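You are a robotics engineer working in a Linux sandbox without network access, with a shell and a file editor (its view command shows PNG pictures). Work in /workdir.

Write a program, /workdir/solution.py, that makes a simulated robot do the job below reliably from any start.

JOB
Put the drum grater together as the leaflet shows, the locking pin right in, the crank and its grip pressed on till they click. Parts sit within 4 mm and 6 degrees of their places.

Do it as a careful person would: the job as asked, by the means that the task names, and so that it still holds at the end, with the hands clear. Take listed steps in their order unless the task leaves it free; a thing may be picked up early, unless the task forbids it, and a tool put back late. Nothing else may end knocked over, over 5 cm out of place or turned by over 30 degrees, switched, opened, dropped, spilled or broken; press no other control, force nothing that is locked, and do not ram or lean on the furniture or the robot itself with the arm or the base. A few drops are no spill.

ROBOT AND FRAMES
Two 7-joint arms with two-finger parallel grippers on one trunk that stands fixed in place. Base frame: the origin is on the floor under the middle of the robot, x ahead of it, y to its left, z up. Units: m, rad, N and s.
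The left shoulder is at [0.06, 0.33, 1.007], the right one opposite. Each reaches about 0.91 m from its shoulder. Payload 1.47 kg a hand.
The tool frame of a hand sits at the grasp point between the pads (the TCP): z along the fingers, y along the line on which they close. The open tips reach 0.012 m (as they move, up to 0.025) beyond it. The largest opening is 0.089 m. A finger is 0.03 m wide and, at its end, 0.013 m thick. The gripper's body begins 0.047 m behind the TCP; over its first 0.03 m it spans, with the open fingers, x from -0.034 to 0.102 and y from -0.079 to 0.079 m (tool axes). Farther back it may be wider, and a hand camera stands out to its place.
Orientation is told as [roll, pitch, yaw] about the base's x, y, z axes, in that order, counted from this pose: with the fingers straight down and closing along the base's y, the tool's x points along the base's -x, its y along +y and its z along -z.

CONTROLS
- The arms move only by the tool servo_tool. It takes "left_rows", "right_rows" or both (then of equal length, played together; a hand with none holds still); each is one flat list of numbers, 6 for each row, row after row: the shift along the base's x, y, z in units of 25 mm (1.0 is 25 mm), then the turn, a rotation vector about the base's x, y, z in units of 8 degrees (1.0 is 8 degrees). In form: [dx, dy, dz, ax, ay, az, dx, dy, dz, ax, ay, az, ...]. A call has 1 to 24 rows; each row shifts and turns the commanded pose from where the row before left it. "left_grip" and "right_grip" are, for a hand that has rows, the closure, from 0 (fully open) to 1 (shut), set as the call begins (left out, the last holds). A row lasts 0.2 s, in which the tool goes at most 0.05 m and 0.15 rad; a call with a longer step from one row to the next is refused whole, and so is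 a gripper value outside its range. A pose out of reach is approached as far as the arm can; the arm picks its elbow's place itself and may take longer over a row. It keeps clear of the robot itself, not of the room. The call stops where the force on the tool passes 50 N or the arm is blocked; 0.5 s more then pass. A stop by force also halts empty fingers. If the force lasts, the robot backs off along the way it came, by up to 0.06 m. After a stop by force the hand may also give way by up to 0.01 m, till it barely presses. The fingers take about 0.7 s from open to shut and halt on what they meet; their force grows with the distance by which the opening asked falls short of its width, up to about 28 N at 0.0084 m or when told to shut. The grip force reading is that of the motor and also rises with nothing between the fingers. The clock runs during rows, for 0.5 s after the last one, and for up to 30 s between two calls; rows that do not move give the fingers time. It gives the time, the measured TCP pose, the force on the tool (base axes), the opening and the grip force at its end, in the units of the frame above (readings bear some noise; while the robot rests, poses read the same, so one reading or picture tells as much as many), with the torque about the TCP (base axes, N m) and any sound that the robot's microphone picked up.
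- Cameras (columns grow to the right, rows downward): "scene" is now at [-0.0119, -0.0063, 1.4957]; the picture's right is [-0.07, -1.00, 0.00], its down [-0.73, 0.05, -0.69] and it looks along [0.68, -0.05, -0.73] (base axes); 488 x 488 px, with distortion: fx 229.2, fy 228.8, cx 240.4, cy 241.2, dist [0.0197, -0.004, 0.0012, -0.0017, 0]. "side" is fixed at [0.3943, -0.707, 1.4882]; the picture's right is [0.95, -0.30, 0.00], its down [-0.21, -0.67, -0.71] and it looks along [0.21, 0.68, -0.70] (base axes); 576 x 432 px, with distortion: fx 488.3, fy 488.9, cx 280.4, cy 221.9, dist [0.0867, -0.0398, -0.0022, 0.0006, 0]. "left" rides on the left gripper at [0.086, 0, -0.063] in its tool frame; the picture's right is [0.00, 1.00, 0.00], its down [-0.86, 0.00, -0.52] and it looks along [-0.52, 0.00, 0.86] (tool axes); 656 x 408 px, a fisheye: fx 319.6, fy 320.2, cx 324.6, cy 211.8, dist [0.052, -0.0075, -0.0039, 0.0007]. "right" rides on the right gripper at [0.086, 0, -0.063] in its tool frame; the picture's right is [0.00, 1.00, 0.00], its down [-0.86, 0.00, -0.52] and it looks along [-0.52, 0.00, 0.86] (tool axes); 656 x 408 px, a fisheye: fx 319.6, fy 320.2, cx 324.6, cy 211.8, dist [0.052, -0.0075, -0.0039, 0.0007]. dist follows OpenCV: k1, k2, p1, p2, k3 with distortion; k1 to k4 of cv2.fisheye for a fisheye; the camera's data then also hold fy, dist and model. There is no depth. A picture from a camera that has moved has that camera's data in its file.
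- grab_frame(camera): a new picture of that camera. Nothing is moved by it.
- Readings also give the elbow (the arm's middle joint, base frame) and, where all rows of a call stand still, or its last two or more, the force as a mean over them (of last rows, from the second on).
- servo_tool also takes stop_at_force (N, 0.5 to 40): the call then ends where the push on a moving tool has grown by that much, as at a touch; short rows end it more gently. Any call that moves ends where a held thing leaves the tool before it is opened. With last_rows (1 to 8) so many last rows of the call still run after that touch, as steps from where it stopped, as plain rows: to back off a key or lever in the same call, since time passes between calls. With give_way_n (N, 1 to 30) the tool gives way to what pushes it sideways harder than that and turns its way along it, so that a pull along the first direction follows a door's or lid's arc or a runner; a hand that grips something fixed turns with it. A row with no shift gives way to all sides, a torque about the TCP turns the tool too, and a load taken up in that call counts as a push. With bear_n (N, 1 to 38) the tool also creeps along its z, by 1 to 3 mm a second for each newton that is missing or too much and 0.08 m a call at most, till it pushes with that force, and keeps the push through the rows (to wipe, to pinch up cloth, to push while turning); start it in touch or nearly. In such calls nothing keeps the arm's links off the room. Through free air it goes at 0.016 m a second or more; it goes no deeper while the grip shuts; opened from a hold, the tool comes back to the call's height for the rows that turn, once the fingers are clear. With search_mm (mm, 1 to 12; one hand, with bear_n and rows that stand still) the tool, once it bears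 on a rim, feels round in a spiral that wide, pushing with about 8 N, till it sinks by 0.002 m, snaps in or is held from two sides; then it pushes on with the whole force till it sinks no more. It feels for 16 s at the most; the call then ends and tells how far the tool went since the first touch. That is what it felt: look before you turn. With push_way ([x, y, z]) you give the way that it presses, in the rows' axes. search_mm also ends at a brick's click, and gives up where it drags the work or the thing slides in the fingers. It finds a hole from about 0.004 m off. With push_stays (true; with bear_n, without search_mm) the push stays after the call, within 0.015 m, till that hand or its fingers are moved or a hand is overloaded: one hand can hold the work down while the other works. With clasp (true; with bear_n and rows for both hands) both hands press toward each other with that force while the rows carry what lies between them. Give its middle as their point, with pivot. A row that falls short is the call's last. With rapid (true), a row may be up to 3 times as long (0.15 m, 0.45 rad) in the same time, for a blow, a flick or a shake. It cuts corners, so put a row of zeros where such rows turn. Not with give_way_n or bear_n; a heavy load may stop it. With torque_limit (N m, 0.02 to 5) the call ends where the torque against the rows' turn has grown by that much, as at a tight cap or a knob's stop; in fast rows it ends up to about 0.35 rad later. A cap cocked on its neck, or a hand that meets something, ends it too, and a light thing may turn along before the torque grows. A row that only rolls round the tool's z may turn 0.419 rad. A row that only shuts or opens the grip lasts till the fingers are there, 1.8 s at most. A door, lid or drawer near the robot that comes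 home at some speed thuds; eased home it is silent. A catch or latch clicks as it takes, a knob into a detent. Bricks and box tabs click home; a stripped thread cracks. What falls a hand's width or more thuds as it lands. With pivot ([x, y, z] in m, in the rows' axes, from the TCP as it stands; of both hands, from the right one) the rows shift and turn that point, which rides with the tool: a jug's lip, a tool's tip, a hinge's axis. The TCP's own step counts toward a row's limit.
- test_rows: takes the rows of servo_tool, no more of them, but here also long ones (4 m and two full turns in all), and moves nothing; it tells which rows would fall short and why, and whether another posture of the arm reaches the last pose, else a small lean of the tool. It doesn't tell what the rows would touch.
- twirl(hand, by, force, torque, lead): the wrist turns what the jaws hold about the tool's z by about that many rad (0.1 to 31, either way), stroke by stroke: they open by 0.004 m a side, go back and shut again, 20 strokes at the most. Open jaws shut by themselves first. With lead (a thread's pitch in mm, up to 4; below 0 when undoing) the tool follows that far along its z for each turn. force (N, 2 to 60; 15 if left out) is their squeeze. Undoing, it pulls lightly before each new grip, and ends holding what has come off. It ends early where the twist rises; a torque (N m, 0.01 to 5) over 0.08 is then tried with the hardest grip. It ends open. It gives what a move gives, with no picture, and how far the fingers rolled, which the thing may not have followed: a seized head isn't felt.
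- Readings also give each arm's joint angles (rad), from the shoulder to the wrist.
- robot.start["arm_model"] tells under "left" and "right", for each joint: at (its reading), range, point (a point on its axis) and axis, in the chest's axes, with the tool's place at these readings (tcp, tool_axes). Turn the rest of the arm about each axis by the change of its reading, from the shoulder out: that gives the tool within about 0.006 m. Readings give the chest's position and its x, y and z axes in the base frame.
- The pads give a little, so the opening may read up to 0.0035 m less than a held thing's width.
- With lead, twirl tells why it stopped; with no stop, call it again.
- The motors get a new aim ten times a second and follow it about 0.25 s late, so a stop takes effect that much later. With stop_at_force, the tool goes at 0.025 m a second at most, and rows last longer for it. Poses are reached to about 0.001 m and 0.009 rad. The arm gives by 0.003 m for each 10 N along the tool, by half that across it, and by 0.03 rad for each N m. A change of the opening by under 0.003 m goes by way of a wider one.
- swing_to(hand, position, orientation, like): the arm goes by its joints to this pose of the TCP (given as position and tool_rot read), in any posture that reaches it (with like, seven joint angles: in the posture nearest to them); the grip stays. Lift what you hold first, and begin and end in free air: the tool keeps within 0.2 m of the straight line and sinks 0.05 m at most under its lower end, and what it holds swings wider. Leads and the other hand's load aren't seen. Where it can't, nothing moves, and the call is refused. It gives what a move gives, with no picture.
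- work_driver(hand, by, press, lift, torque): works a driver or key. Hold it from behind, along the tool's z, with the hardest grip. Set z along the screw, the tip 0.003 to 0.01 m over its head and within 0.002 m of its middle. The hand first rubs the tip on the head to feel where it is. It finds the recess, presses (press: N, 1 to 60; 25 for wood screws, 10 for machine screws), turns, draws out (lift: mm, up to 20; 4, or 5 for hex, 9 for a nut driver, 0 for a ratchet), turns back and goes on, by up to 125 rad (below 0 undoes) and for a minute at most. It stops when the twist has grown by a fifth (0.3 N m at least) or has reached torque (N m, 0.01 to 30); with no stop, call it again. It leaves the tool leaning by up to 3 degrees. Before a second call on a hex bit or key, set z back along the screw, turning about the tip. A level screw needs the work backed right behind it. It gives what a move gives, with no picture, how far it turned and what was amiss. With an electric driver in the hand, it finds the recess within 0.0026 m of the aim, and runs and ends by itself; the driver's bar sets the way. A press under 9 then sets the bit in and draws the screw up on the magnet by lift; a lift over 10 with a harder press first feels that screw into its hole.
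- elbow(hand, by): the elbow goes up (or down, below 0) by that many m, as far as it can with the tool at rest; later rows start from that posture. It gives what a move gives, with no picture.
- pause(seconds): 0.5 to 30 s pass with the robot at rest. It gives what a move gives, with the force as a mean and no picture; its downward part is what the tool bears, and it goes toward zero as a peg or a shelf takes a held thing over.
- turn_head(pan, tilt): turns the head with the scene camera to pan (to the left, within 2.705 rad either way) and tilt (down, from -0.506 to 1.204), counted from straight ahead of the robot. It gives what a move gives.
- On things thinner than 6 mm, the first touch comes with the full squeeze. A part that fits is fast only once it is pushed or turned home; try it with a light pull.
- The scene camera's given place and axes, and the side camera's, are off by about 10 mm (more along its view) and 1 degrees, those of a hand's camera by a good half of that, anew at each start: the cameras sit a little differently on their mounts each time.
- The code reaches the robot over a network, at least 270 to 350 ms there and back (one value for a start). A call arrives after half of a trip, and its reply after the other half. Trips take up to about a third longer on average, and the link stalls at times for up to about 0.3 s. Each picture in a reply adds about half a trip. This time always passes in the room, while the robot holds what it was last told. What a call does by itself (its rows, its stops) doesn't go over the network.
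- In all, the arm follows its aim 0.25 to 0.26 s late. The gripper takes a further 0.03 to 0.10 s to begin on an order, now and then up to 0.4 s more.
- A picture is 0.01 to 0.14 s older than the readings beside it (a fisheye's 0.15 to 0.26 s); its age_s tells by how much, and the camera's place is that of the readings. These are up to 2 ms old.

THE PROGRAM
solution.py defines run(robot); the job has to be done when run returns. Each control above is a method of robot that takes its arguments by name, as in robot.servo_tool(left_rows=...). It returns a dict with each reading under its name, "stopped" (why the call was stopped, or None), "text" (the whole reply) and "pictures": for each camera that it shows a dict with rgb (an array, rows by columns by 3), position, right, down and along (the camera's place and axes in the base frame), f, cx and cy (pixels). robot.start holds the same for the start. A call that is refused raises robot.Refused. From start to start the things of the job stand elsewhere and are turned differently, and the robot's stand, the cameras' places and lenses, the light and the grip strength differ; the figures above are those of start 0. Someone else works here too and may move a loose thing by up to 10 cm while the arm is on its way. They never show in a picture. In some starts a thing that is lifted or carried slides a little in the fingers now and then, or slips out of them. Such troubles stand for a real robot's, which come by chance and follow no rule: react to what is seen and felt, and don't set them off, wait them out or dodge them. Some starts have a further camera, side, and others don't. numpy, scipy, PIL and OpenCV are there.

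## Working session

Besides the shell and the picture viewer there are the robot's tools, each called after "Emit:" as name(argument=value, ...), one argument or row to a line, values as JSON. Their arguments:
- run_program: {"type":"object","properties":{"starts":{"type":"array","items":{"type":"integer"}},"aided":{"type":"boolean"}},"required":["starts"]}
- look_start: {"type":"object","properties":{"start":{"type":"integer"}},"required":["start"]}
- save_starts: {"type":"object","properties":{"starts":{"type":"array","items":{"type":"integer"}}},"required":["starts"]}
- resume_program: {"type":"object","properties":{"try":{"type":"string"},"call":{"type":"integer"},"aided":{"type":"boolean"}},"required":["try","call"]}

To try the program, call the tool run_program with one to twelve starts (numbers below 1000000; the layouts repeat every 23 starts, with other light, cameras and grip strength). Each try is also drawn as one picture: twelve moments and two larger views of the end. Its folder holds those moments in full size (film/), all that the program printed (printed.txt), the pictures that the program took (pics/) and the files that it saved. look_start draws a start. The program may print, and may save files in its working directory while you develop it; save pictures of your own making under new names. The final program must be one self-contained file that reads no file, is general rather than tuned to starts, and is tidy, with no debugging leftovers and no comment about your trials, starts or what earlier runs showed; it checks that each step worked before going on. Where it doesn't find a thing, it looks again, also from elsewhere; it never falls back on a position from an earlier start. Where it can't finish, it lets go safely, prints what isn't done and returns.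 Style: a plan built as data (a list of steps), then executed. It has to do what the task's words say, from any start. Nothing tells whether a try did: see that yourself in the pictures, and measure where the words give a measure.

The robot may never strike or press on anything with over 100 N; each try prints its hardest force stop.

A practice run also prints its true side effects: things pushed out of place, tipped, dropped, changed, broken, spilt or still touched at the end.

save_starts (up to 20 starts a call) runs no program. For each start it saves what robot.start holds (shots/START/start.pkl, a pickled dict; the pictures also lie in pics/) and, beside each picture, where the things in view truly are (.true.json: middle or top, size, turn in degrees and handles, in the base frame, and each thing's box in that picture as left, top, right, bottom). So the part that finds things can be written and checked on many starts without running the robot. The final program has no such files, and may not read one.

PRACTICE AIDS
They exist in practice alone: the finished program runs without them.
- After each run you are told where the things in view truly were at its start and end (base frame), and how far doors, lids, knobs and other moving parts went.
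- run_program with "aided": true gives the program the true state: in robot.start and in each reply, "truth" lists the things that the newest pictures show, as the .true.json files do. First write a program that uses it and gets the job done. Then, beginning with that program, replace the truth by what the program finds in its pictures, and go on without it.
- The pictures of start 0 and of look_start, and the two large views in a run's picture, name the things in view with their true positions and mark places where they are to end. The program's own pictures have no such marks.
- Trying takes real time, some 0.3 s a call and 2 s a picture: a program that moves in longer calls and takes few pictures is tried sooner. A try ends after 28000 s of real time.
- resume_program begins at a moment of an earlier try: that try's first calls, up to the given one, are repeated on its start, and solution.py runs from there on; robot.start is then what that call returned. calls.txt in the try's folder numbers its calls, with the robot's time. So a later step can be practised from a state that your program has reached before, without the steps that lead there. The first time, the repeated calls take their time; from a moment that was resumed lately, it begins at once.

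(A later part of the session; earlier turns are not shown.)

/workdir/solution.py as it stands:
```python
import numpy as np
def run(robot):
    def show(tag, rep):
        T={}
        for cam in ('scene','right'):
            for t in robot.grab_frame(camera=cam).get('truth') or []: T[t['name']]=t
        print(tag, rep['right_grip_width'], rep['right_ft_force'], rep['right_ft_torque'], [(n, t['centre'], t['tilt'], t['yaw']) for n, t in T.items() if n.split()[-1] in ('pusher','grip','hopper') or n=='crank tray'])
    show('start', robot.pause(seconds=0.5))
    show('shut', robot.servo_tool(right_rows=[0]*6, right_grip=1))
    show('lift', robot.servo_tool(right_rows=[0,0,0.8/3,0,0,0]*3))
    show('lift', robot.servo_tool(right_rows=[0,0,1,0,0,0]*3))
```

View /workdir/pics/a.png

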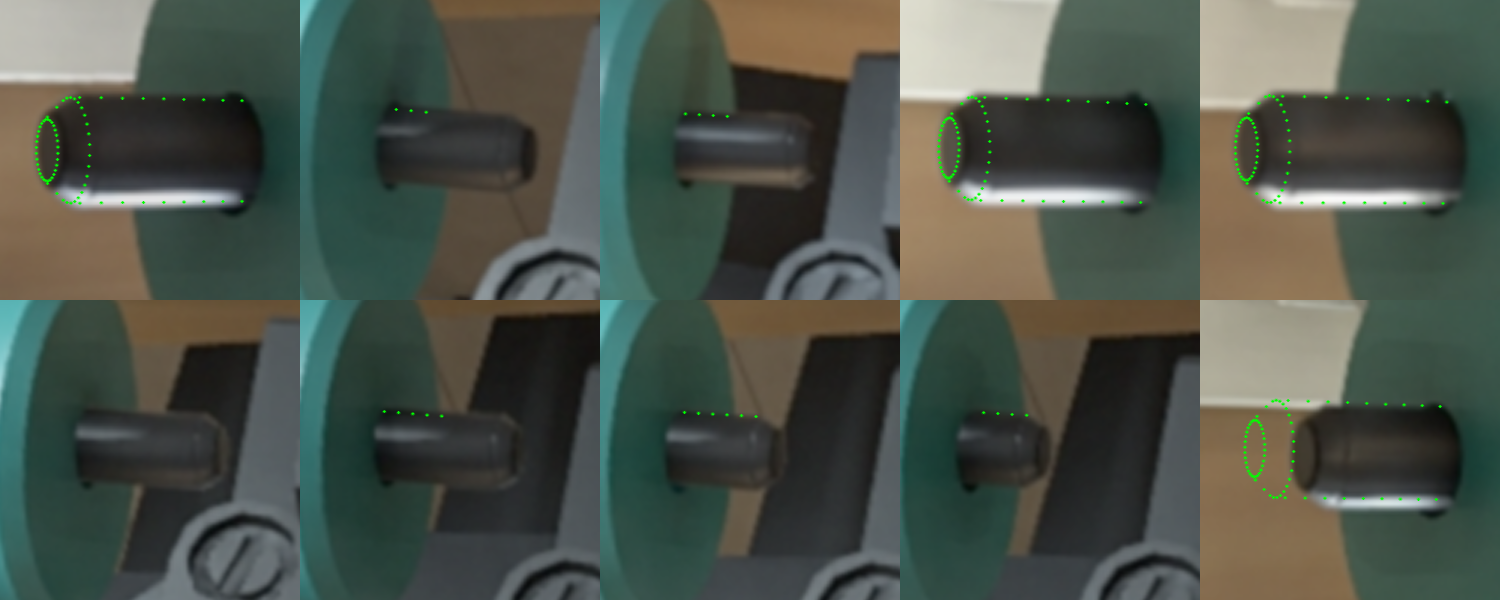

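```bash
cd /workdir; ls; wc src/*; cat build.sh; cat src/a_*.py src/b_*.py src/c_*.py
```

```text
build.sh
dev
dims.pkl
dims_1.pkl
dims_2.2.pkl
pics
runs
shots
solution.py
src
start0
tab.py
  136   470  3530 src/a_geometry.py
  131   876  6719 src/b_shapes.py
   97   577  4246 src/c_hand.py
  252  1539 13197 src/d_vision.py
  150   926  6885 src/e_parts.py
  270  1750 14603 src/f_scene.py
  120   554  5382 src/g_rig.py
  256  1578 13902 src/h_planner.py
  522  2736 24594 src/i_job.py
 1934 11006 93058 total
#!/bin/bash
# build.sh [dev [resume-state]] : concatenates src into solution.py
cd /workdir
cat src/[a-z]_*.py > solution.py
if [ "$1" = dev ]; then cat dev/wrap.py >> solution.py; echo "_RESUME = '$2'" >> solution.py; fi
python -c "import ast;ast.parse(open('solution.py').read())" && wc -l solution.py
"""Puts the drum grater together.

The hand cameras find the parts by matching edge models of them, and are
calibrated on the way. The foot is slid to a spot that both arms reach, and the
parts are then fitted in the leaflet's order, as PLAN lists them.
Poses are 4 x 4 matrices in the base frame; part drawings are in millimetres.
"""
import itertools
from collections import Counter
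from contextlib import suppress
from dataclasses import dataclass, field, replace
from functools import cache, cached_property

import cv2
import numpy as np
from scipy.spatial import cKDTree
from scipy.spatial.transform import Rotation

MM = 1e-3
TABLE = 0.74
TRAY_FLOOR = 4 * MM
HANDS = ("left", "right")
SIDE = {"left": 1, "right": -1}
UP = np.array([0.0, 0.0, 1.0])


class Setback(Exception):
    """A step did not work out; it may be tried again."""


# ---------------------------------------------------------------- geometry

def frame(position=(0, 0, 0), axes=np.eye(3)):
    pose = np.eye(4)
    pose[:3, :3], pose[:3, 3] = axes, position
    return pose


def at(x, y, z):
    """A shift given in millimetres."""
    return frame(np.array([x, y, z]) * MM)


def turn(vector):
    return frame(axes=cv2.Rodrigues(np.asarray(vector, float))[0])


def rx(degrees):
    return turn([np.radians(degrees), 0, 0])


def ry(degrees):
    return turn([0, np.radians(degrees), 0])


def rz(degrees):
    return turn([0, 0, np.radians(degrees)])


def inv(pose):
    return np.linalg.inv(pose)


def apply(pose, points):
    return points @ pose[:3, :3].T + pose[:3, 3]


def shifted(pose, by):
    return frame(by) @ pose


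def about(point, motion):
    """The motion, done about a point instead of the origin."""
    return frame(point) @ motion @ frame(-np.asarray(point))


def rotvec(pose):
    return Rotation.from_matrix(pose[..., :3, :3]).as_rotvec()


def unit(vectors):
    return vectors / (np.linalg.norm(vectors, axis=-1, keepdims=True) + 1e-12)


def dot(a, b):
    return np.sum(a * b, -1)


def length(vector):
    return float(np.linalg.norm(vector))


def wrap(degrees):
    return (degrees + 180) % 360 - 180


def heading(pose):
    return np.degrees(np.arctan2(pose[1, 0], pose[0, 0]))


def angle(a, b):
    """Degrees between two unit vectors."""
    return np.degrees(np.arccos(np.clip(a @ b, -1, 1)))


def apart(a, b):
    """How far two poses differ: metres, degrees."""
    return length((a - b)[:3, 3]), np.degrees(length(rotvec(inv(a) @ b)))


def swing(a, b):
    """The shortest rotation vector that takes unit vector a to b."""
    axis = np.cross(a, b)
    if length(axis) < 1e-9:
        axis = np.cross(a, [0.6, 0.8, 0] if abs(a[2]) > 0.9 else UP)
    return unit(axis) * np.radians(angle(a, b))


def tool(position, azimuth, tilt=0):
    """A hand with its camera towards the azimuth, fingers tilted that way."""
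    return frame(position) @ rz(azimuth) @ ry(-tilt) @ rx(180)


def line(start, end, step=0.04, spin=0.14, long_way=False):
    """Poses from start to end; the twist may go the long way round."""
    lean = swing(start[:3, 2], end[:3, 2])
    rest = (turn(lean) @ start)[:3, :3].T @ end[:3, :3]
    twist = np.arctan2(rest[1, 0], rest[0, 0])
    if long_way:
        twist -= np.copysign(2 * np.pi, twist)
    way = end[:3, 3] - start[:3, 3]
    count = max(1, int(np.ceil(max(length(way) / step, np.hypot(length(lean), twist) / spin))))
    return [frame(start[:3, 3] + way * s, (turn(lean * s) @ start @ turn(UP * twist * s))[:3, :3])
            for s in np.arange(1, count + 1) / count]


# ------------------------------------------------------------------ shapes

def loft(rings, place=np.eye(4), arc=5):
    """Rings stacked along z: (z, radius) or (z, half x, half y, corner radius)."""
    stack = []
    for z, *size in rings:
        a, b, r = size * 3 if len(size) == 1 else size
        steps = np.arange(8) / 8 if len(size) == 1 else np.linspace(0, 1, arc + 1)
        ring = []
        for quarter, (sx, sy) in enumerate(((1, 1), (-1, 1), (-1, -1), (1, -1))):
            t = (quarter + steps) * np.pi / 2
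            ring.append(np.c_[sx * (a - r) + r * np.cos(t), sy * (b - r) + r * np.sin(t), z + 0 * t])
        stack.append(np.vstack(ring))
    return apply(place, np.array(stack) * MM)


def square(rings, place=np.eye(4)):
    return loft([(z, half, half, 0) for z, half in rings], place, arc=0)


def lathe(rings, z=0):
    """A round body along x."""
    return loft(rings, at(0, 0, z) @ ry(90))


def hidden(eye, points, triangles):
    """Which points lie behind one of the triangles, seen from the eye."""
    corners, rays = (triangles - eye).astype(np.float32), (points - eye).astype(np.float32)
    normals = np.cross(corners[:, 1] - corners[:, 0], corners[:, 2] - corners[:, 0])
    depth = np.sum(normals * corners[:, 0], 1)
    corners, normals, depth = corners[depth < 0], normals[depth < 0], depth[depth < 0]
    behind = (rays - MM * unit(rays)).astype(np.float32) @ normals.T < depth
    for a, b in ((0, 1), (1, 2), (2, 0)):
        behind &= rays @ np.cross(corners[:, a], corners[:, b]).T <= 0
    return behind.any(1)


class Shape:
    """A part's surface: edge samples for the cameras, a cloud for clearance."""

    def __init__(self, *lofts, step=2.5 * MM, clear=False):
        edges, triangles = [], []
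        for here in lofts:
            beside = np.roll(here, -1, 1)
            normal = unit(np.cross(beside[1:] - here[:-1], here[1:] - beside[:-1]))
            edges.append(np.stack([here[1:-1], beside[1:-1], normal[:-1], normal[1:]], 2))
            edges.append(np.stack([here[:-1], here[1:], np.roll(normal, 1, 1), normal], 2))
            triangles.append(np.stack([here[:-1], beside[:-1], beside[1:]], 2))
            triangles.append(np.stack([here[:-1], beside[1:], here[1:]], 2))
        edges = np.vstack([e.reshape(-1, 4, 3) for e in edges])
        size = np.linalg.norm(edges[:, 1] - edges[:, 0], axis=1)
        count = np.where(size > 0.2 * MM, np.ceil(size / step), 0).astype(int)
        i = np.repeat(np.arange(len(edges)), count)
        along = (np.arange(len(i)) - (np.cumsum(count) - count)[i] + 0.5) / count[i]
        self.points = edges[i, 0] + (edges[i, 1] - edges[i, 0]) * along[:, None]
        self.tangents = unit(edges[i, 1] - edges[i, 0])
        self.faces = edges[i, 2:]
        self.weights = size[i] / count[i] / step
        self.sharp = np.sum(self.faces[:, 0] * self.faces[:, 1], 1) < 0.87
        self.lofts, self.clear = lofts, clear

        triangles = np.vstack([t.reshape(-1, 3, 3) for t in triangles])
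        area = np.linalg.norm(np.cross(*(triangles[:, 1:] - triangles[:, :1]).swapaxes(0, 1)), axis=1)
        self.triangles = triangles[area > 0.3 * MM ** 2]
        dice = np.random.default_rng(0)
        spots = np.einsum("nk,nkd->nd", dice.dirichlet([1, 1, 1], 6000),
                          triangles[dice.choice(len(area), 6000, p=area / area.sum())])
        spots = np.vstack([self.points[self.sharp], spots])
        self.cloud = spots[np.unique(np.round(spots / (2 * step)), axis=0, return_index=True)[1]]
        self.box = np.array([self.points.min(0), self.points.max(0)])
        self.middle = self.box.mean(0)
        self.radius = np.linalg.norm(self.points - self.middle, axis=1).max()

    def outline(self, eye):
        """Indices of the edge samples that show from the eye (in the part's frame)."""
        facing = np.einsum("nkd,nd->nk", self.faces, eye - self.points) > 0
        i = np.flatnonzero((facing[:, 0] != facing[:, 1]) | (self.sharp & (facing[:, 0] | self.clear)))
        if self.clear:
            return i
        return i[~hidden(eye, self.points[i] + 0.3 * MM * unit(self.faces[i].sum(1)), self.triangles)]


def cross_holes(half, z, radius):
    return [loft([(half + 0.05, radius + 0.1), (half + 0.05, radius), (half - 3, radius)],
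                 at(0, 0, z) @ rx(side)) for side in (-90, 90)]


SHAPES = {
    "tray": Shape(
        loft([(0, 128.5, 168.5, 17.5), (12, 130, 170, 19), (12, 126.7, 166.7, 15.7), (4, 125.5, 165.5, 14.5),
              (4, 0, 0, 0)]),
        step=5 * MM),
    "leaflet": Shape(
        loft([(0, 0, 0, 0), (0, 1, 210, 0), (325, 1, 210, 0), (325, 0, 0, 0)], ry(35), arc=0),
        step=7 * MM),
    "foot": Shape(
        loft([(0, 100, 65.5, 24), (12, 100, 65.5, 24), (16, 97, 62.5, 21), (16, 0, 0, 0)]),
        square([(16.1, 26.4), (16.1, 26.3), (44, 23), (44, 18), (40.6, 15.6), (16, 15.6)], at(24, 0, 0)),
        loft([(16, 31, 57, 17.5), (22, 31, 57, 17.5), (22, 27.6, 53.5, 14), (16, 27.6, 53.5, 14)], at(-58, 0, 0)),
        step=3.5 * MM),
    "tub": Shape(
        loft([(0, 0, 0, 0), (0, 26.4, 52.6, 13), (50, 28.3, 54.5, 14), (50, 26.2, 52.4, 12), (2, 24.4, 50.6, 11)]),
        clear=True),
    "column": Shape(
        loft([(0, 0, 0, 0), (0, 15, 15, 1.3), (94, 15, 15, 1.3), (96, 13.3, 13.3, 1), (96, 0, 0, 0)], arc=3),
        *cross_holes(15, 79.5, 4.6)),
    "housing": Shape(
        square([(0, 0), (0, 20.5), (46, 20.5)]),
        lathe([(38, 24.4), (-41, 24.4), (-44, 26.9), (-44, 29.7), (41.2, 29.7), (44, 26.9), (44, 6.7), (38, 6.7)], 66.5),
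        square([(82, 21.8), (120, 21.8), (120, 19.1), (82, 19.1)]),
        *cross_holes(20.5, 15.7, 4.2)),
    "pin": Shape(
        lathe([(-41, 0), (-41, 6.7), (-39.8, 7.8), (-5.5, 7.8), (-5.5, 4), (36.5, 4), (41, 1), (41, 0)])),
    "drum": Shape(
        lathe([(34, 22), (-67.5, 22), (-67.5, 23.4), (34.5, 23.4), (37.7, 21.5), (37.7, 5.5), (65, 5.5),
               (67.5, 3.2), (67.5, 0)])),
    "crank": Shape(
        lathe([(-18, 6), (-22.8, 7.5), (-22.8, 11.7), (1, 11.7), (1, 0)], 31),
        lathe([(-10.5, 0), (-10.5, 11.7), (1, 11.7), (1, 3.7), (22, 3.7), (23, 2.7), (23, 0)], -31),
        loft([(-31, 5.4, 7, 0), (31, 5.4, 7, 0)], at(-4.8, 0, 0), arc=0)),
    "grip": Shape(
        lathe([(-15, 4.2), (-19, 5.7), (-19, 11.7), (16.5, 11.7), (19, 9.5), (19, 0)])),
    "hopper": Shape(
        loft([(0, 23, 23, 1), (0, 26.7, 26.5, 2), (14, 26.7, 26.5, 2), (34, 46.2, 29.2, 3), (34, 43, 26, 2),
              (14.3, 18.7, 18.7, 2), (12, 18.7, 18.7, 2)], arc=2)),
    "pusher": Shape(
        loft([(0, 0, 0, 0), (0, 17.2, 17.2, 3.5), (56, 17.2, 17.2, 3.5), (56, 0, 0, 0)], arc=2),
        loft([(56, 11.5), (77.5, 11.5), (82, 9), (82, 0)])),
}


# ------------------------------------------------------------ hand and arm

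OPEN = 0.089
GIVE = 3.5 * MM
CAMERA = at(86, 0, -63)
SHOULDER = {hand: np.array([0.06, 0.33 * SIDE[hand], 1.007]) for hand in HANDS}
ARM_SPAN = 0.641
FINGER = ((0, 14, 15, 13), (14, 22, 15, 17), (22, 32, 15, 22), (32, 44, 17, 28), (44, 75, 17, 35))
PALM = np.array([[(-34, -79, -80), (34, 79, -47)], [(34, -35, -95), (102, 35, -47)],
                 [(-45, -62, -290), (45, 62, -80)]]) * MM
FOREARM = np.array([[(-55, -55, -55), (250, 55, 55)]]) * MM


def tip_depth(opening):
    """How far the fingertips reach beyond the grasp point."""
    return np.sqrt(0.055 ** 2 - (opening / 2 - 0.009) ** 2) - 0.0314


def finger_boxes(opening):
    """Both fingers as (low corner, high corner) boxes in the tool frame."""
    tip, pad = tip_depth(opening) / MM, opening / 2 / MM
    boxes = np.array([[(-half_width, pad, tip - end), (half_width, pad + thickness, tip - start)]
                      for start, end, half_width, thickness in FINGER]) * MM
    return np.concatenate([boxes, np.sort(boxes * [1, -1, 1], axis=1)])


def corners(box):
    return np.array(list(itertools.product(*box.T)))


def wrist(hand, poses):
    """Where the wrist joint lies, and about how the last joint stands (degrees)."""
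    camera, fingers = poses[..., :3, 0], poses[..., :3, 2]
    flange = poses[..., :3, 3] - 0.247 * fingers
    outward = flange - SHOULDER[hand]
    outward = unit(outward - dot(outward, fingers)[..., None] * fingers)
    twist = np.degrees(np.arctan2(dot(np.cross(camera, outward), fingers), dot(camera, outward)))
    return flange - 0.076 * outward, twist * SIDE[hand]


def strain(hand, poses):
    """How awkward tool poses are for an arm; infinite where it can't take them."""
    joint, twist = wrist(hand, poses)
    span = np.linalg.norm(joint - SHOULDER[hand], axis=-1)
    tilt = np.degrees(np.arccos(np.clip(-poses[..., 2, 2], -1, 1)))
    across = np.maximum(-SIDE[hand] * poses[..., 1, 3], -SIDE[hand] * joint[..., 1])
    cost = ((np.maximum(span - 0.58, 0) / 0.05) ** 2 + (np.maximum(np.abs(twist) - 150, 0) / 25) ** 2
            + (tilt / 35) ** 2 + (np.maximum(across - 0.08, 0) / 0.1) ** 2 + span)
    possible = ((span < ARM_SPAN) & (span > 0.25) & (tilt < 62) & (joint[..., 0] > 0.22) & (across < 0.2)
                & ((np.abs(twist) < 168) | (span < 0.6)))
    return np.where(possible, cost, np.inf)


def pulled_in(hand, poses):
    """The poses, drawn towards the shoulder where they are out of reach."""
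    poses = np.array(poses)
    for _ in range(4):
        arm = wrist(hand, poses)[0] - SHOULDER[hand]
        excess = np.maximum(np.linalg.norm(arm, axis=-1, keepdims=True) - ARM_SPAN, 0)
        poses[..., :2, 3] -= unit(arm[..., :2]) * excess * 1.1
    return poses


def arm_sweep(hand, poses, opening):
    """The room that hand and forearm take at these poses, as (frames, boxes) pairs."""
    poses = np.array(poses)
    joint = wrist(hand, poses)[0]
    back = unit(SHOULDER[hand] - joint)
    side = unit(np.cross(UP, back))
    forearm = poses.copy()
    forearm[:, :3] = np.stack([back, side, np.cross(back, side), joint], 2)
    return [(poses, np.concatenate([finger_boxes(opening), PALM])), (forearm, FOREARM)]


def part_sweep(shape, poses):
    return [(np.array(poses), shape.box[None])]


def gap(sweep, cloud, most=0.03):
    """The least distance between a sweep and a cloud, up to most; below 0 if they overlap."""
    for frames, boxes in sweep:
        local = (cloud - frames[:, None, :3, 3]) @ frames[:, :3, :3]
        local = local[np.all((local > boxes[:, 0].min(0) - most) & (local < boxes[:, 1].max(0) + most), 2)]
        for low, high in boxes if len(local) else ():
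            outside = np.maximum(low - local, local - high)
            distance = np.linalg.norm(np.maximum(outside, 0), axis=1) + np.minimum(outside.max(1), 0)
            most = min(most, distance.min())
    return most


def lowest(sweep):
    """The height of a sweep's lowest corner."""
    return min((frames[:, None, 2, 3] + np.minimum(frames[:, None, 2, :3] * boxes[:, 0],
                                                   frames[:, None, 2, :3] * boxes[:, 1]).sum(2)).min()
               for frames, boxes in sweep)
```

```bash
cd /workdir; cat src/d_*.py src/e_*.py
```

```text
# ------------------------------------------------------------------ vision

COLOURS = {"grey": (0.04, -0.08), "wood": (0.28, -0.42), "red": (1.0, -0.12), "teal": (-0.67, -0.09),
           "orange": (0.65, -0.83), "yellow": (0.24, -1.25)}

FAINT = 2.5


class View:
    """One picture of a hand camera. mounts holds each camera's correction."""

    def __init__(self, picture, hand, tool_pose, opening, mounts):
        self.hand, self.mounts, self.tool = hand, mounts, tool_pose
        self.focal = np.array([picture["f"], picture["fy"]])
        self.centre = np.array([picture["cx"], picture["cy"]])
        self.dist = np.array(picture["dist"][:4])
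        axes = np.array([picture["right"], picture["down"], picture["along"]]).T
        self.told = frame(picture["position"], Rotation.from_matrix(axes).as_matrix())
        self.opening = opening
        rgb = np.asarray(picture["rgb"], np.float32)
        self.rgb = cv2.GaussianBlur(rgb, (0, 0), 0.7)
        self.tone = cv2.GaussianBlur(np.sqrt(rgb + 20) * 22, (0, 0), 0.7)
        chroma = np.log(self.rgb[..., ::2] + 8) - np.log(self.rgb[..., 1:2] + 8)
        nearest = np.argmin([np.sum((chroma - c) ** 2, 2) for c in COLOURS.values()], 0)
        self.painted = {name: (nearest == k).astype(np.uint8) for k, name in enumerate(COLOURS)}
        self.remask()

    @property
    def camera(self):
        return self.told @ self.mounts[self.hand]

    @property
    def eye(self):
        return self.camera[:3, 3]

    def pixel(self, points):
        ray = apply(inv(self.camera), points)
        off = np.hypot(ray[..., 0], ray[..., 1]) + 1e-12
        theta = np.minimum(np.arctan2(off, ray[..., 2]), 1.5)
        bent = theta * np.polyval(np.r_[self.dist[::-1], 1], theta ** 2)
        return ray[..., :2] * (bent / off)[..., None] * self.focal + self.centre

    def remask(self):
        """Marks the pixels that show the room, not the fingers or the lens's rim."""
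        rows, columns = np.indices(self.rgb.shape[:2])
        free = np.hypot(columns - self.centre[0], rows - self.centre[1]) < 350
        free[:3] = free[-3:] = free[:, :3] = free[:, -3:] = False
        self.free = free.astype(np.uint8)
        for box in finger_boxes(self.opening):
            hull = cv2.convexHull(self.pixel(apply(self.tool, corners(box))).astype(np.int32))
            cv2.fillConvexPoly(self.free, hull, 0)
            cv2.polylines(self.free, [hull], True, 0, 9)

    def shows(self, pixels):
        return sample(self.free, pixels, cv2.INTER_NEAREST) > 0

    def steps(self, pixels, normals, reach):
        """Offsets and heights of the strongest steps in tone along each normal."""
        offsets = np.arange(-reach - 1, reach + 1.01, 0.5)
        scan = pixels[:, None] + offsets[:, None] * normals[:, None]
        beside = normals[:, None, ::-1] * [1.5, -1.5]
        tone = sum(sample(self.tone, scan + side * beside, cv2.INTER_CUBIC) for side in (-1, 0, 1)) / 3
        slope = tone[:, 2:] - tone[:, :-2]
        grey = slope.mean(2)
        slope = np.sqrt(grey ** 2 + 2 * np.sum((slope - grey[..., None]) ** 2, 2))
        before, here, after = slope[:, :-2], slope[:, 1:-1], slope[:, 2:]
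        height = np.where((here > before) & (here >= after), here, 0)
        place = offsets[2:-2] + 0.25 * (before - after) / np.minimum(before - 2 * here + after, -1e-6)
        best = np.argsort(-height, 1)[:, :6]
        height = np.take_along_axis(height, best, 1)
        return np.where(height > 0, np.take_along_axis(place, best, 1), 0), height


def sample(image, pixels, how=cv2.INTER_LINEAR):
    grid = pixels.astype(np.float32)
    if grid.ndim == 2:
        return cv2.remap(image, grid[None], None, how)[0] if len(grid) else np.zeros((0,) + image.shape[2:])
    return cv2.remap(image, grid, None, how)


class Atlas:
    """What several views show of level edges, by place, height and direction."""
    WAYS = 8
    LAYER = TRAY_FLOOR

    def __init__(self, views, low, high, cell):
        self.low, self.cell = np.array(low), cell
        self.size = np.ceil((np.array(high) - low) / cell).astype(int)
        self.views, self.layers, self.sheets = views, {}, []
        for view in views:
            grain = (view.eye[2] - TABLE) / 330
            across = np.arange(-480, 480) * grain
            ground = np.stack(np.broadcast_arrays(view.eye[0] + across[:, None], view.eye[1] + across, TABLE), 2)
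            pixels = view.pixel(ground)
            tone = sample(view.tone, pixels)
            dx, dy = cv2.Sobel(tone, -1, 0, 1) / 8, cv2.Sobel(tone, -1, 1, 0) / 8
            xx, yy, xy = (dx * dx).mean(2), (dy * dy).mean(2), (dx * dy).mean(2)
            power = np.hypot(xx - yy, 2 * xy)
            edge = power / (power + 2.5 ** 2)
            way = np.arctan2(2 * xy, xx - yy)
            slant = np.hypot(across[:, None], across) / (330 * grain)
            trust = (cv2.erode(sample(view.free, pixels), np.ones((5, 5))) / (1 + slant ** 4)).astype(np.float32)
            spread = np.ones((int(2.2 * cell / grain) | 1,) * 2, np.uint8)
            maps = [cv2.dilate(edge * np.maximum(np.cos(way - 2 * np.pi * k / self.WAYS), 0).astype(np.float32) ** 2,
                               spread) for k in range(self.WAYS)]
            clutter = cv2.blur(sum(maps) / self.WAYS, (15, 15))
            maps = [np.maximum(m - clutter, 0) * trust for m in maps] + [trust]
            self.sheets.append((view, grain, [(m * 255).astype(np.uint8) for m in maps]))

    def flatten(self, view, grain, image, z):
        """A view's top-down image, resampled on the atlas's grid at height z."""
        scale = (view.eye[2] - TABLE) / max(view.eye[2] - z, 0.01) / grain
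        start = (self.low - view.eye[:2]) * scale + 480
        warp = np.array([[scale * self.cell, 0, start[1]], [0, scale * self.cell, start[0]]])
        return cv2.warpAffine(image, warp, tuple(self.size[::-1]), flags=cv2.INTER_LINEAR | cv2.WARP_INVERSE_MAP)

    def layer(self, level):
        if level not in self.layers:
            total = np.zeros((self.WAYS + 1, *self.size), np.float32)
            for view, grain, maps in self.sheets:
                for k, image in enumerate(maps):
                    total[k] += self.flatten(view, grain, image, TABLE + level * self.LAYER)
            self.layers[level] = (total[:-1] * 255 / (total[-1] + 100)).astype(np.uint8)
        return self.layers[level]

    def painted(self, colour, z):
        """The share of the views that show this colour, by place at height z."""
        votes = seen = 0
        for view in self.views:
            pixels = view.pixel(np.dstack([self.places(), np.full(self.size, z)]))
            free = sample(view.free, pixels, cv2.INTER_NEAREST)
            votes, seen = votes + free * sample(view.painted[colour], pixels), seen + free
        return votes / np.maximum(seen, 1)

    def places(self):
        return self.low + np.stack(np.indices(self.size), 2) * self.cell

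    def match(self, shape, rest, span, raised, allowed, count):
        """The best (score, pose) pairs for a shape that rests as given, turned by up to span."""
        i = shape.outline(apply(inv(rest), UP * 3))
        tangents = shape.tangents[i] @ rest[:3, :3].T
        weights = shape.weights[i] * (np.abs(tangents[:, 2]) < 0.5)
        points = apply(rest, shape.points[i])
        if shape.clear:
            weights *= np.where(points[:, 2] > points[:, 2].max() / 2, 1, 0.2)
        chosen = np.searchsorted(np.cumsum(weights), (np.arange(71) + 0.5) / 71 * weights.sum())
        points, tangents = points[chosen], tangents[chosen]
        levels = np.round(points[:, 2] / self.LAYER).astype(int)
        pad = int(np.hypot(points[:, 0], points[:, 1]).max() / self.cell) + 2
        stack = {level: np.pad(np.where(raised, self.layer(level + 1), self.layer(level)),
                               ((0, 0), (pad, pad), (pad, pad))) for level in set(levels)}
        best, best_yaw = np.zeros(self.size, np.uint16), np.zeros(self.size)
        for yaw in np.linspace(0, span, int(np.radians(span) * max(pad, 14) / 1.6) + 1, endpoint=False):
            cells = np.round(apply(rz(yaw), points)[:, :2] / self.cell).astype(int) + pad
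            ways = np.degrees(np.arctan2(tangents[:, 1], tangents[:, 0])) + yaw + 90
            ways = np.round(ways / 180 * self.WAYS).astype(int) % self.WAYS
            total = np.zeros(self.size, np.uint16)
            for level, way, (x, y) in zip(levels, ways, cells):
                total += stack[level][way, x:x + self.size[0], y:y + self.size[1]]
            best_yaw[total > best] = yaw
            np.maximum(best, total, out=best)
        score, found = best / (255 * len(points)) * allowed, []
        for _ in range(count):
            x, y = np.unravel_index(score.argmax(), score.shape)
            place = np.r_[self.low + np.array([x, y]) * self.cell, TABLE + TRAY_FLOOR * raised[x, y]]
            found.append((score[x, y], frame(place) @ rz(best_yaw[x, y]) @ rest))
            near = max(5, pad // 2)
            score[max(x - near, 0):x + near, max(y - near, 0):y + near] = 0
        return found


@dataclass
class Guess:
    """A shape's pose being fitted. slack: its freedom (mm, degrees) along axes."""
    shape: Shape
    pose: np.ndarray
    views: list
    slack: tuple = (20, 20, 0.01, 0.01, 0.01, 20)
    axes: np.ndarray = field(default_factory=lambda: np.eye(3))
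    covers: np.ndarray = field(default_factory=lambda: np.zeros((0, 3, 3)))
    pivot: np.ndarray = None
    score: float = 0
    seen: float = 0

    @property
    def evidence(self):
        return (self.score - 0.3) * self.seen

    @property
    def centre(self):
        return apply(self.pose, self.shape.middle if self.pivot is None else self.pivot)

    def visible(self, view):
        i = self.shape.outline(apply(inv(self.pose), view.eye))
        i = i[view.shows(view.pixel(apply(self.pose, self.shape.points[i])))]
        return i[~hidden(view.eye, apply(self.pose, self.shape.points[i]), self.covers)]


def fit(guesses, blurs=(3, 2, 1.3, 0.9), mounts=None):
    """Pulls the shapes' edges onto the pictures' edges, and with mounts the cameras too."""
    units = np.r_[[MM] * 3, [np.radians(1)] * 3]
    count = 6 * len(guesses)
    slack = np.r_[np.ravel([g.slack for g in guesses]), [6, 6, 8, 0.7, 0.7, 0.7] * 2 if mounts else []]
    moved = np.zeros(len(slack))
    if mounts:
        moved[count:] = np.ravel([np.r_[mounts[h][:3, 3], rotvec(mounts[h])] / units for h in HANDS])
    shown = {}
    for turn_number, blur in enumerate(blurs):
        rows = []
        for n, guess in enumerate(guesses):
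            for view in guess.views:
                if turn_number % 3 == 0:
                    shown[n, view] = guess.visible(view)
                i = shown[n, view]
                if len(i) < 5:
                    continue
                points = apply(guess.pose, guess.shape.points[i])
                pixels = view.pixel(points)
                flow = (view.pixel(points + 1e-5 * np.eye(3)[:, None]) - pixels) / 1e-5
                along = np.einsum("dnk,nd->nk", flow, guess.shape.tangents[i] @ guess.pose[:3, :3].T)
                normals = unit(along)[:, ::-1] * [1, -1]
                pull = np.einsum("dnk,nk->nd", flow, normals)
                slopes = np.zeros((len(i), len(slack)))
                slopes[:, 6 * n:6 * n + 6] = np.c_[pull @ guess.axes,
                                                   np.cross(points - guess.centre, pull) @ guess.axes] * units
                if mounts:
                    k, axes = count + 6 * HANDS.index(view.hand), view.camera[:3, :3]
                    slopes[:, k:k + 6] = -np.c_[pull @ axes, np.cross(points - view.eye, pull) @ axes] * units
                weights = guess.shape.weights[i] * np.minimum(np.linalg.norm(along, axis=1) / 1200, 1)
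                rows.append((slopes, *view.steps(pixels, normals, np.ceil(2.5 * blur) + 1), weights,
                             np.full(len(i), n)))
        if not rows:
            return
        slopes, offsets, heights, weights, owner = (np.concatenate(column) for column in zip(*rows))
        clearness = heights ** 2 / (heights ** 2 + FAINT ** 2)
        change = np.zeros(len(slack))
        for _ in range(8):
            belief = clearness * np.exp(-0.5 * ((offsets - (slopes @ change)[:, None]) / blur) ** 2)
            share = belief / (belief.sum(1, keepdims=True) + 0.15) * weights[:, None] / 10
            change = np.linalg.solve(slopes.T @ (slopes * share.sum(1)[:, None]) + np.diag(slack ** -2.0),
                                     slopes.T @ (share * offsets).sum(1) - moved / slack ** 2)
        moved += change
        for n, guess in enumerate(guesses):
            step = change[6 * n:6 * n + 6] * units
            guess.pose = shifted(about(guess.centre, turn(guess.axes @ step[3:])) @ guess.pose, guess.axes @ step[:3])
            guess.seen = weights[owner == n].sum()
            guess.score = (weights * belief.max(1))[owner == n].sum() / (guess.seen + 5)
        for k, hand in enumerate(HANDS if mounts else ()):
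            step = change[count + 6 * k:count + 6 * k + 6] * units
            mounts[hand] = mounts[hand] @ frame(step[:3]) @ turn(step[3:])


# ------------------------------------------------------------------- parts

@dataclass
class Grasp:
    """The tool's pose in the part's frame. A rough grasp will do to shift the part, not to fit it."""
    pose: np.ndarray
    width: float
    opening: float
    cost: float = 0
    rough: bool = False

    def fits(self, opening):
        """Whether fingers that shut to this opening have the part between them."""
        return -GIVE < opening - self.width < (11 if self.rough else 1.2) * MM


def pinches(spots, azimuths, width, bites, tilts=range(-180, 180, 15), rolls=(0, -12, 12, -24, 24),
            place=np.eye(4), cost=0, rough=False):
    """Grasps with the pads on a spot and the tips a bite beyond it; first listed is best."""
    found = []
    for spot, azimuth, bite, tilt, roll in itertools.product(spots, azimuths, bites, tilts, rolls):
        pads = place @ tool(np.array(spot) * MM, azimuth, tilt) @ rx(roll)
        price = (cost + 0.03 * length(np.subtract(spot, spots[0])) + 0.12 * (bites[0] - bite)
                 + (3 + abs(roll) / 6 if roll else 0))
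        found.append(Grasp(pads @ at(0, 0, bite - tip_depth(width * MM) / MM), width * MM,
                           min(OPEN, (width + 14 + 0.3 * abs(roll)) * MM), price, rough or roll != 0))
    return found


def crank_pinches(side):
    """Grasps on the crank's arm as it lies on one side; to fit it, the hand keeps away from the hub."""
    spot, place, found = [(-4.8, 8.5 * side, 0)], rx(-90 * side), []
    for way in (1, -1):
        azimuth, cost = [-90 * side * way], 1 - way
        found += pinches(spot, azimuth, 12, (6,), (0,), place=place, cost=cost)
        found += pinches(spot, azimuth, 12, (5,), (15 * way,), place=place, cost=cost)
        found += pinches(spot, azimuth, 12, (4, 0), (-30, -15, 15, 30), place=place, cost=2, rough=True)
    return found


@dataclass
class Part:
    """How a part can lie, look and be held.

    rests: (turn, yaw span) of the ways it lies still, the usual one first;
    twins: turns that leave it the same; double: a turn that leaves it nearly so;
    cores: inner points that show its colour; holes: (frame, radius) of its dark spots;
    hinge: the point that it swings about once it is fitted.
    """
    name: str
    rests: list
    grasps: list
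    twins: list = field(default_factory=lambda: [np.eye(4)])
    double: np.ndarray = None
    colour: str = None
    cores: tuple = ()
    holes: tuple = ()
    hinge: np.ndarray = None

    def __post_init__(self):
        self.shape = SHAPES[self.name]
        self.rests = [(self.resting(turned), span) for turned, span in self.rests]

    def resting(self, turned):
        """The part turned so, with its middle over the origin and its lowest point at height 0."""
        turned = frame(axes=turned[:3, :3])
        x, y, _ = apply(turned, self.shape.middle)
        return shifted(turned, [-x, -y, -apply(turned, self.shape.points)[:, 2].min()])

    @cached_property
    def tools(self):
        return np.array([grasp.pose for grasp in self.grasps])

    @cached_property
    def rough(self):
        return np.array([grasp.rough for grasp in self.grasps])

    @cached_property
    def costs(self):
        return np.array([grasp.cost for grasp in self.grasps])


UPRIGHT = np.eye(4)
HALF_TURNS = [rz(0), rz(180)]
SQUARE = (0, 90, 180, 270)
SPINS = [rx(degrees) for degrees in range(0, 360, 10)]
HUB = np.array([0, 0, 31]) * MM
KEYS = [Grasp(tool(np.array([24, 0, 45.6]) * MM, way), 0, 0) for way in SQUARE]

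PARTS = {part.name: part for part in [
    Part("foot", [(UPRIGHT, 360)],
         pinches([(24, 0, 33)], SQUARE, 48, (10, 4), range(-45, 46, 15), (0,), rough=True)),
    Part("tub", [(UPRIGHT, 180)],
         pinches([(0, 0, 42), (0, 20, 42), (0, -20, 42)], (90, 270), 56, (12, 6))
         + [grasp for end in (53, -53) for grasp in pinches(
             [(0, end, 42)], (0, 180), 2, (7, 2), rolls=(0,), cost=2, rough=True)], HALF_TURNS),
    Part("column", [(UPRIGHT, 90)],
         pinches([(0, 0, 81)], SQUARE, 30, (13, 4)), HALF_TURNS, double=rz(90),
         holes=[(rz(way) @ at(0, -15, 79.5) @ rx(90), 4.5) for way in (0, 180)]),
    Part("housing", [(UPRIGHT, 360)],
         pinches([(0, 0, 111)], SQUARE, 43.6, (10, 5)), double=rz(180),
         colour="teal", cores=[(30, 0, 66), (-25, 0, 80), (0, 0, 100), (0, 0, 25)]),
    Part("pin", [(UPRIGHT, 360)],
         pinches([(-26, 0, 0)], (180,), 15.6, (1.5,), (-18,), (0,))
         + pinches([(-23, 0, 0)], (0, 180), 15.6, (1.5,), (0, 18), (0,), cost=1), SPINS,
         double=about([-23 * MM, 0, 0], rz(180)), colour="red", cores=[(-35, 0, 0), (-23, 0, 0), (-11, 0, 0)]),
    Part("drum", [(UPRIGHT, 360)],
         pinches([(-63, 0, 0)], (180,), 46.6, (13.5,), (0, -15), (0,))
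         + pinches([(-15, 0, 0)], (0, 180), 46.6, (10,), range(-45, 46, 15), cost=1), SPINS,
         double=about([-15 * MM, 0, 0], rz(180))),
    Part("crank", [(rx(90), 360), (rx(-90), 360)], crank_pinches(1) + crank_pinches(-1),
         [about(HUB, spin) for spin in SPINS], hinge=HUB,
         colour="grey", cores=[(-5, 0, 0), (-8, 0, 31), (-5, 0, -31)]),
    Part("grip", [(UPRIGHT, 180)],
         pinches([(5.2, 0, 0)], (0,), 23.2, (2.3,), (-15,), (0,))
         + pinches([(0, 0, 0)], (0, 180), 23.2, (2,), (0, 15), (0,), cost=1), SPINS, double=rz(180),
         colour="yellow", cores=[(0, 0, 0), (10, 0, 0), (-8, 0, 3)], holes=[(at(-19, 0, 0) @ ry(-90), 4.7)]),
    Part("hopper", [(UPRIGHT, 180)],
         pinches([(0, 0, 28), (15, 0, 28), (-15, 0, 28)], (0, 180), 58, (10, 5)), HALF_TURNS),
    Part("pusher", [(UPRIGHT, 90)],
         pinches([(0, 0, 71)], range(0, 360, 30), 23, (10, 5)), [rz(way) for way in SQUARE],
         colour="orange", cores=[(0, 0, 15), (0, 0, 40), (0, 0, 68)]),
]}


def tinted(part, pose, views):
    """The share of the part's core points that show its colour."""
    votes = []
    for view in views if part.colour else ():
        pixels = view.pixel(apply(pose, np.array(part.cores) * MM))
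        votes.extend(sample(view.painted[part.colour], pixels[view.shows(pixels)]))
    return np.mean(votes) if votes else 1


def hollowness(part, pose, views):
    """The evidence that dark spots lie where the part's holes should."""
    ring = np.array([rz(way)[:3, 0] for way in range(0, 360, 45)])
    total = 0
    for (place, radius), view in itertools.product(part.holes, views):
        hole = pose @ place
        sight = view.eye - hole[:3, 3]
        facing = unit(sight) @ hole[:3, 2]
        pixels = view.pixel(apply(hole, np.vstack([0.3 * ring, 1.9 * ring]) * radius * MM))
        if facing > 0.25 and view.shows(pixels).all():
            light = sample(view.rgb, pixels).sum(1)
            contrast = 1 - np.sort(light[:8])[:3].mean() / np.sort(light[8:])[2]
            total += (np.clip(contrast / 0.25, 0, 1) - 0.5) * facing * 12 / length(sight)
    return total
```

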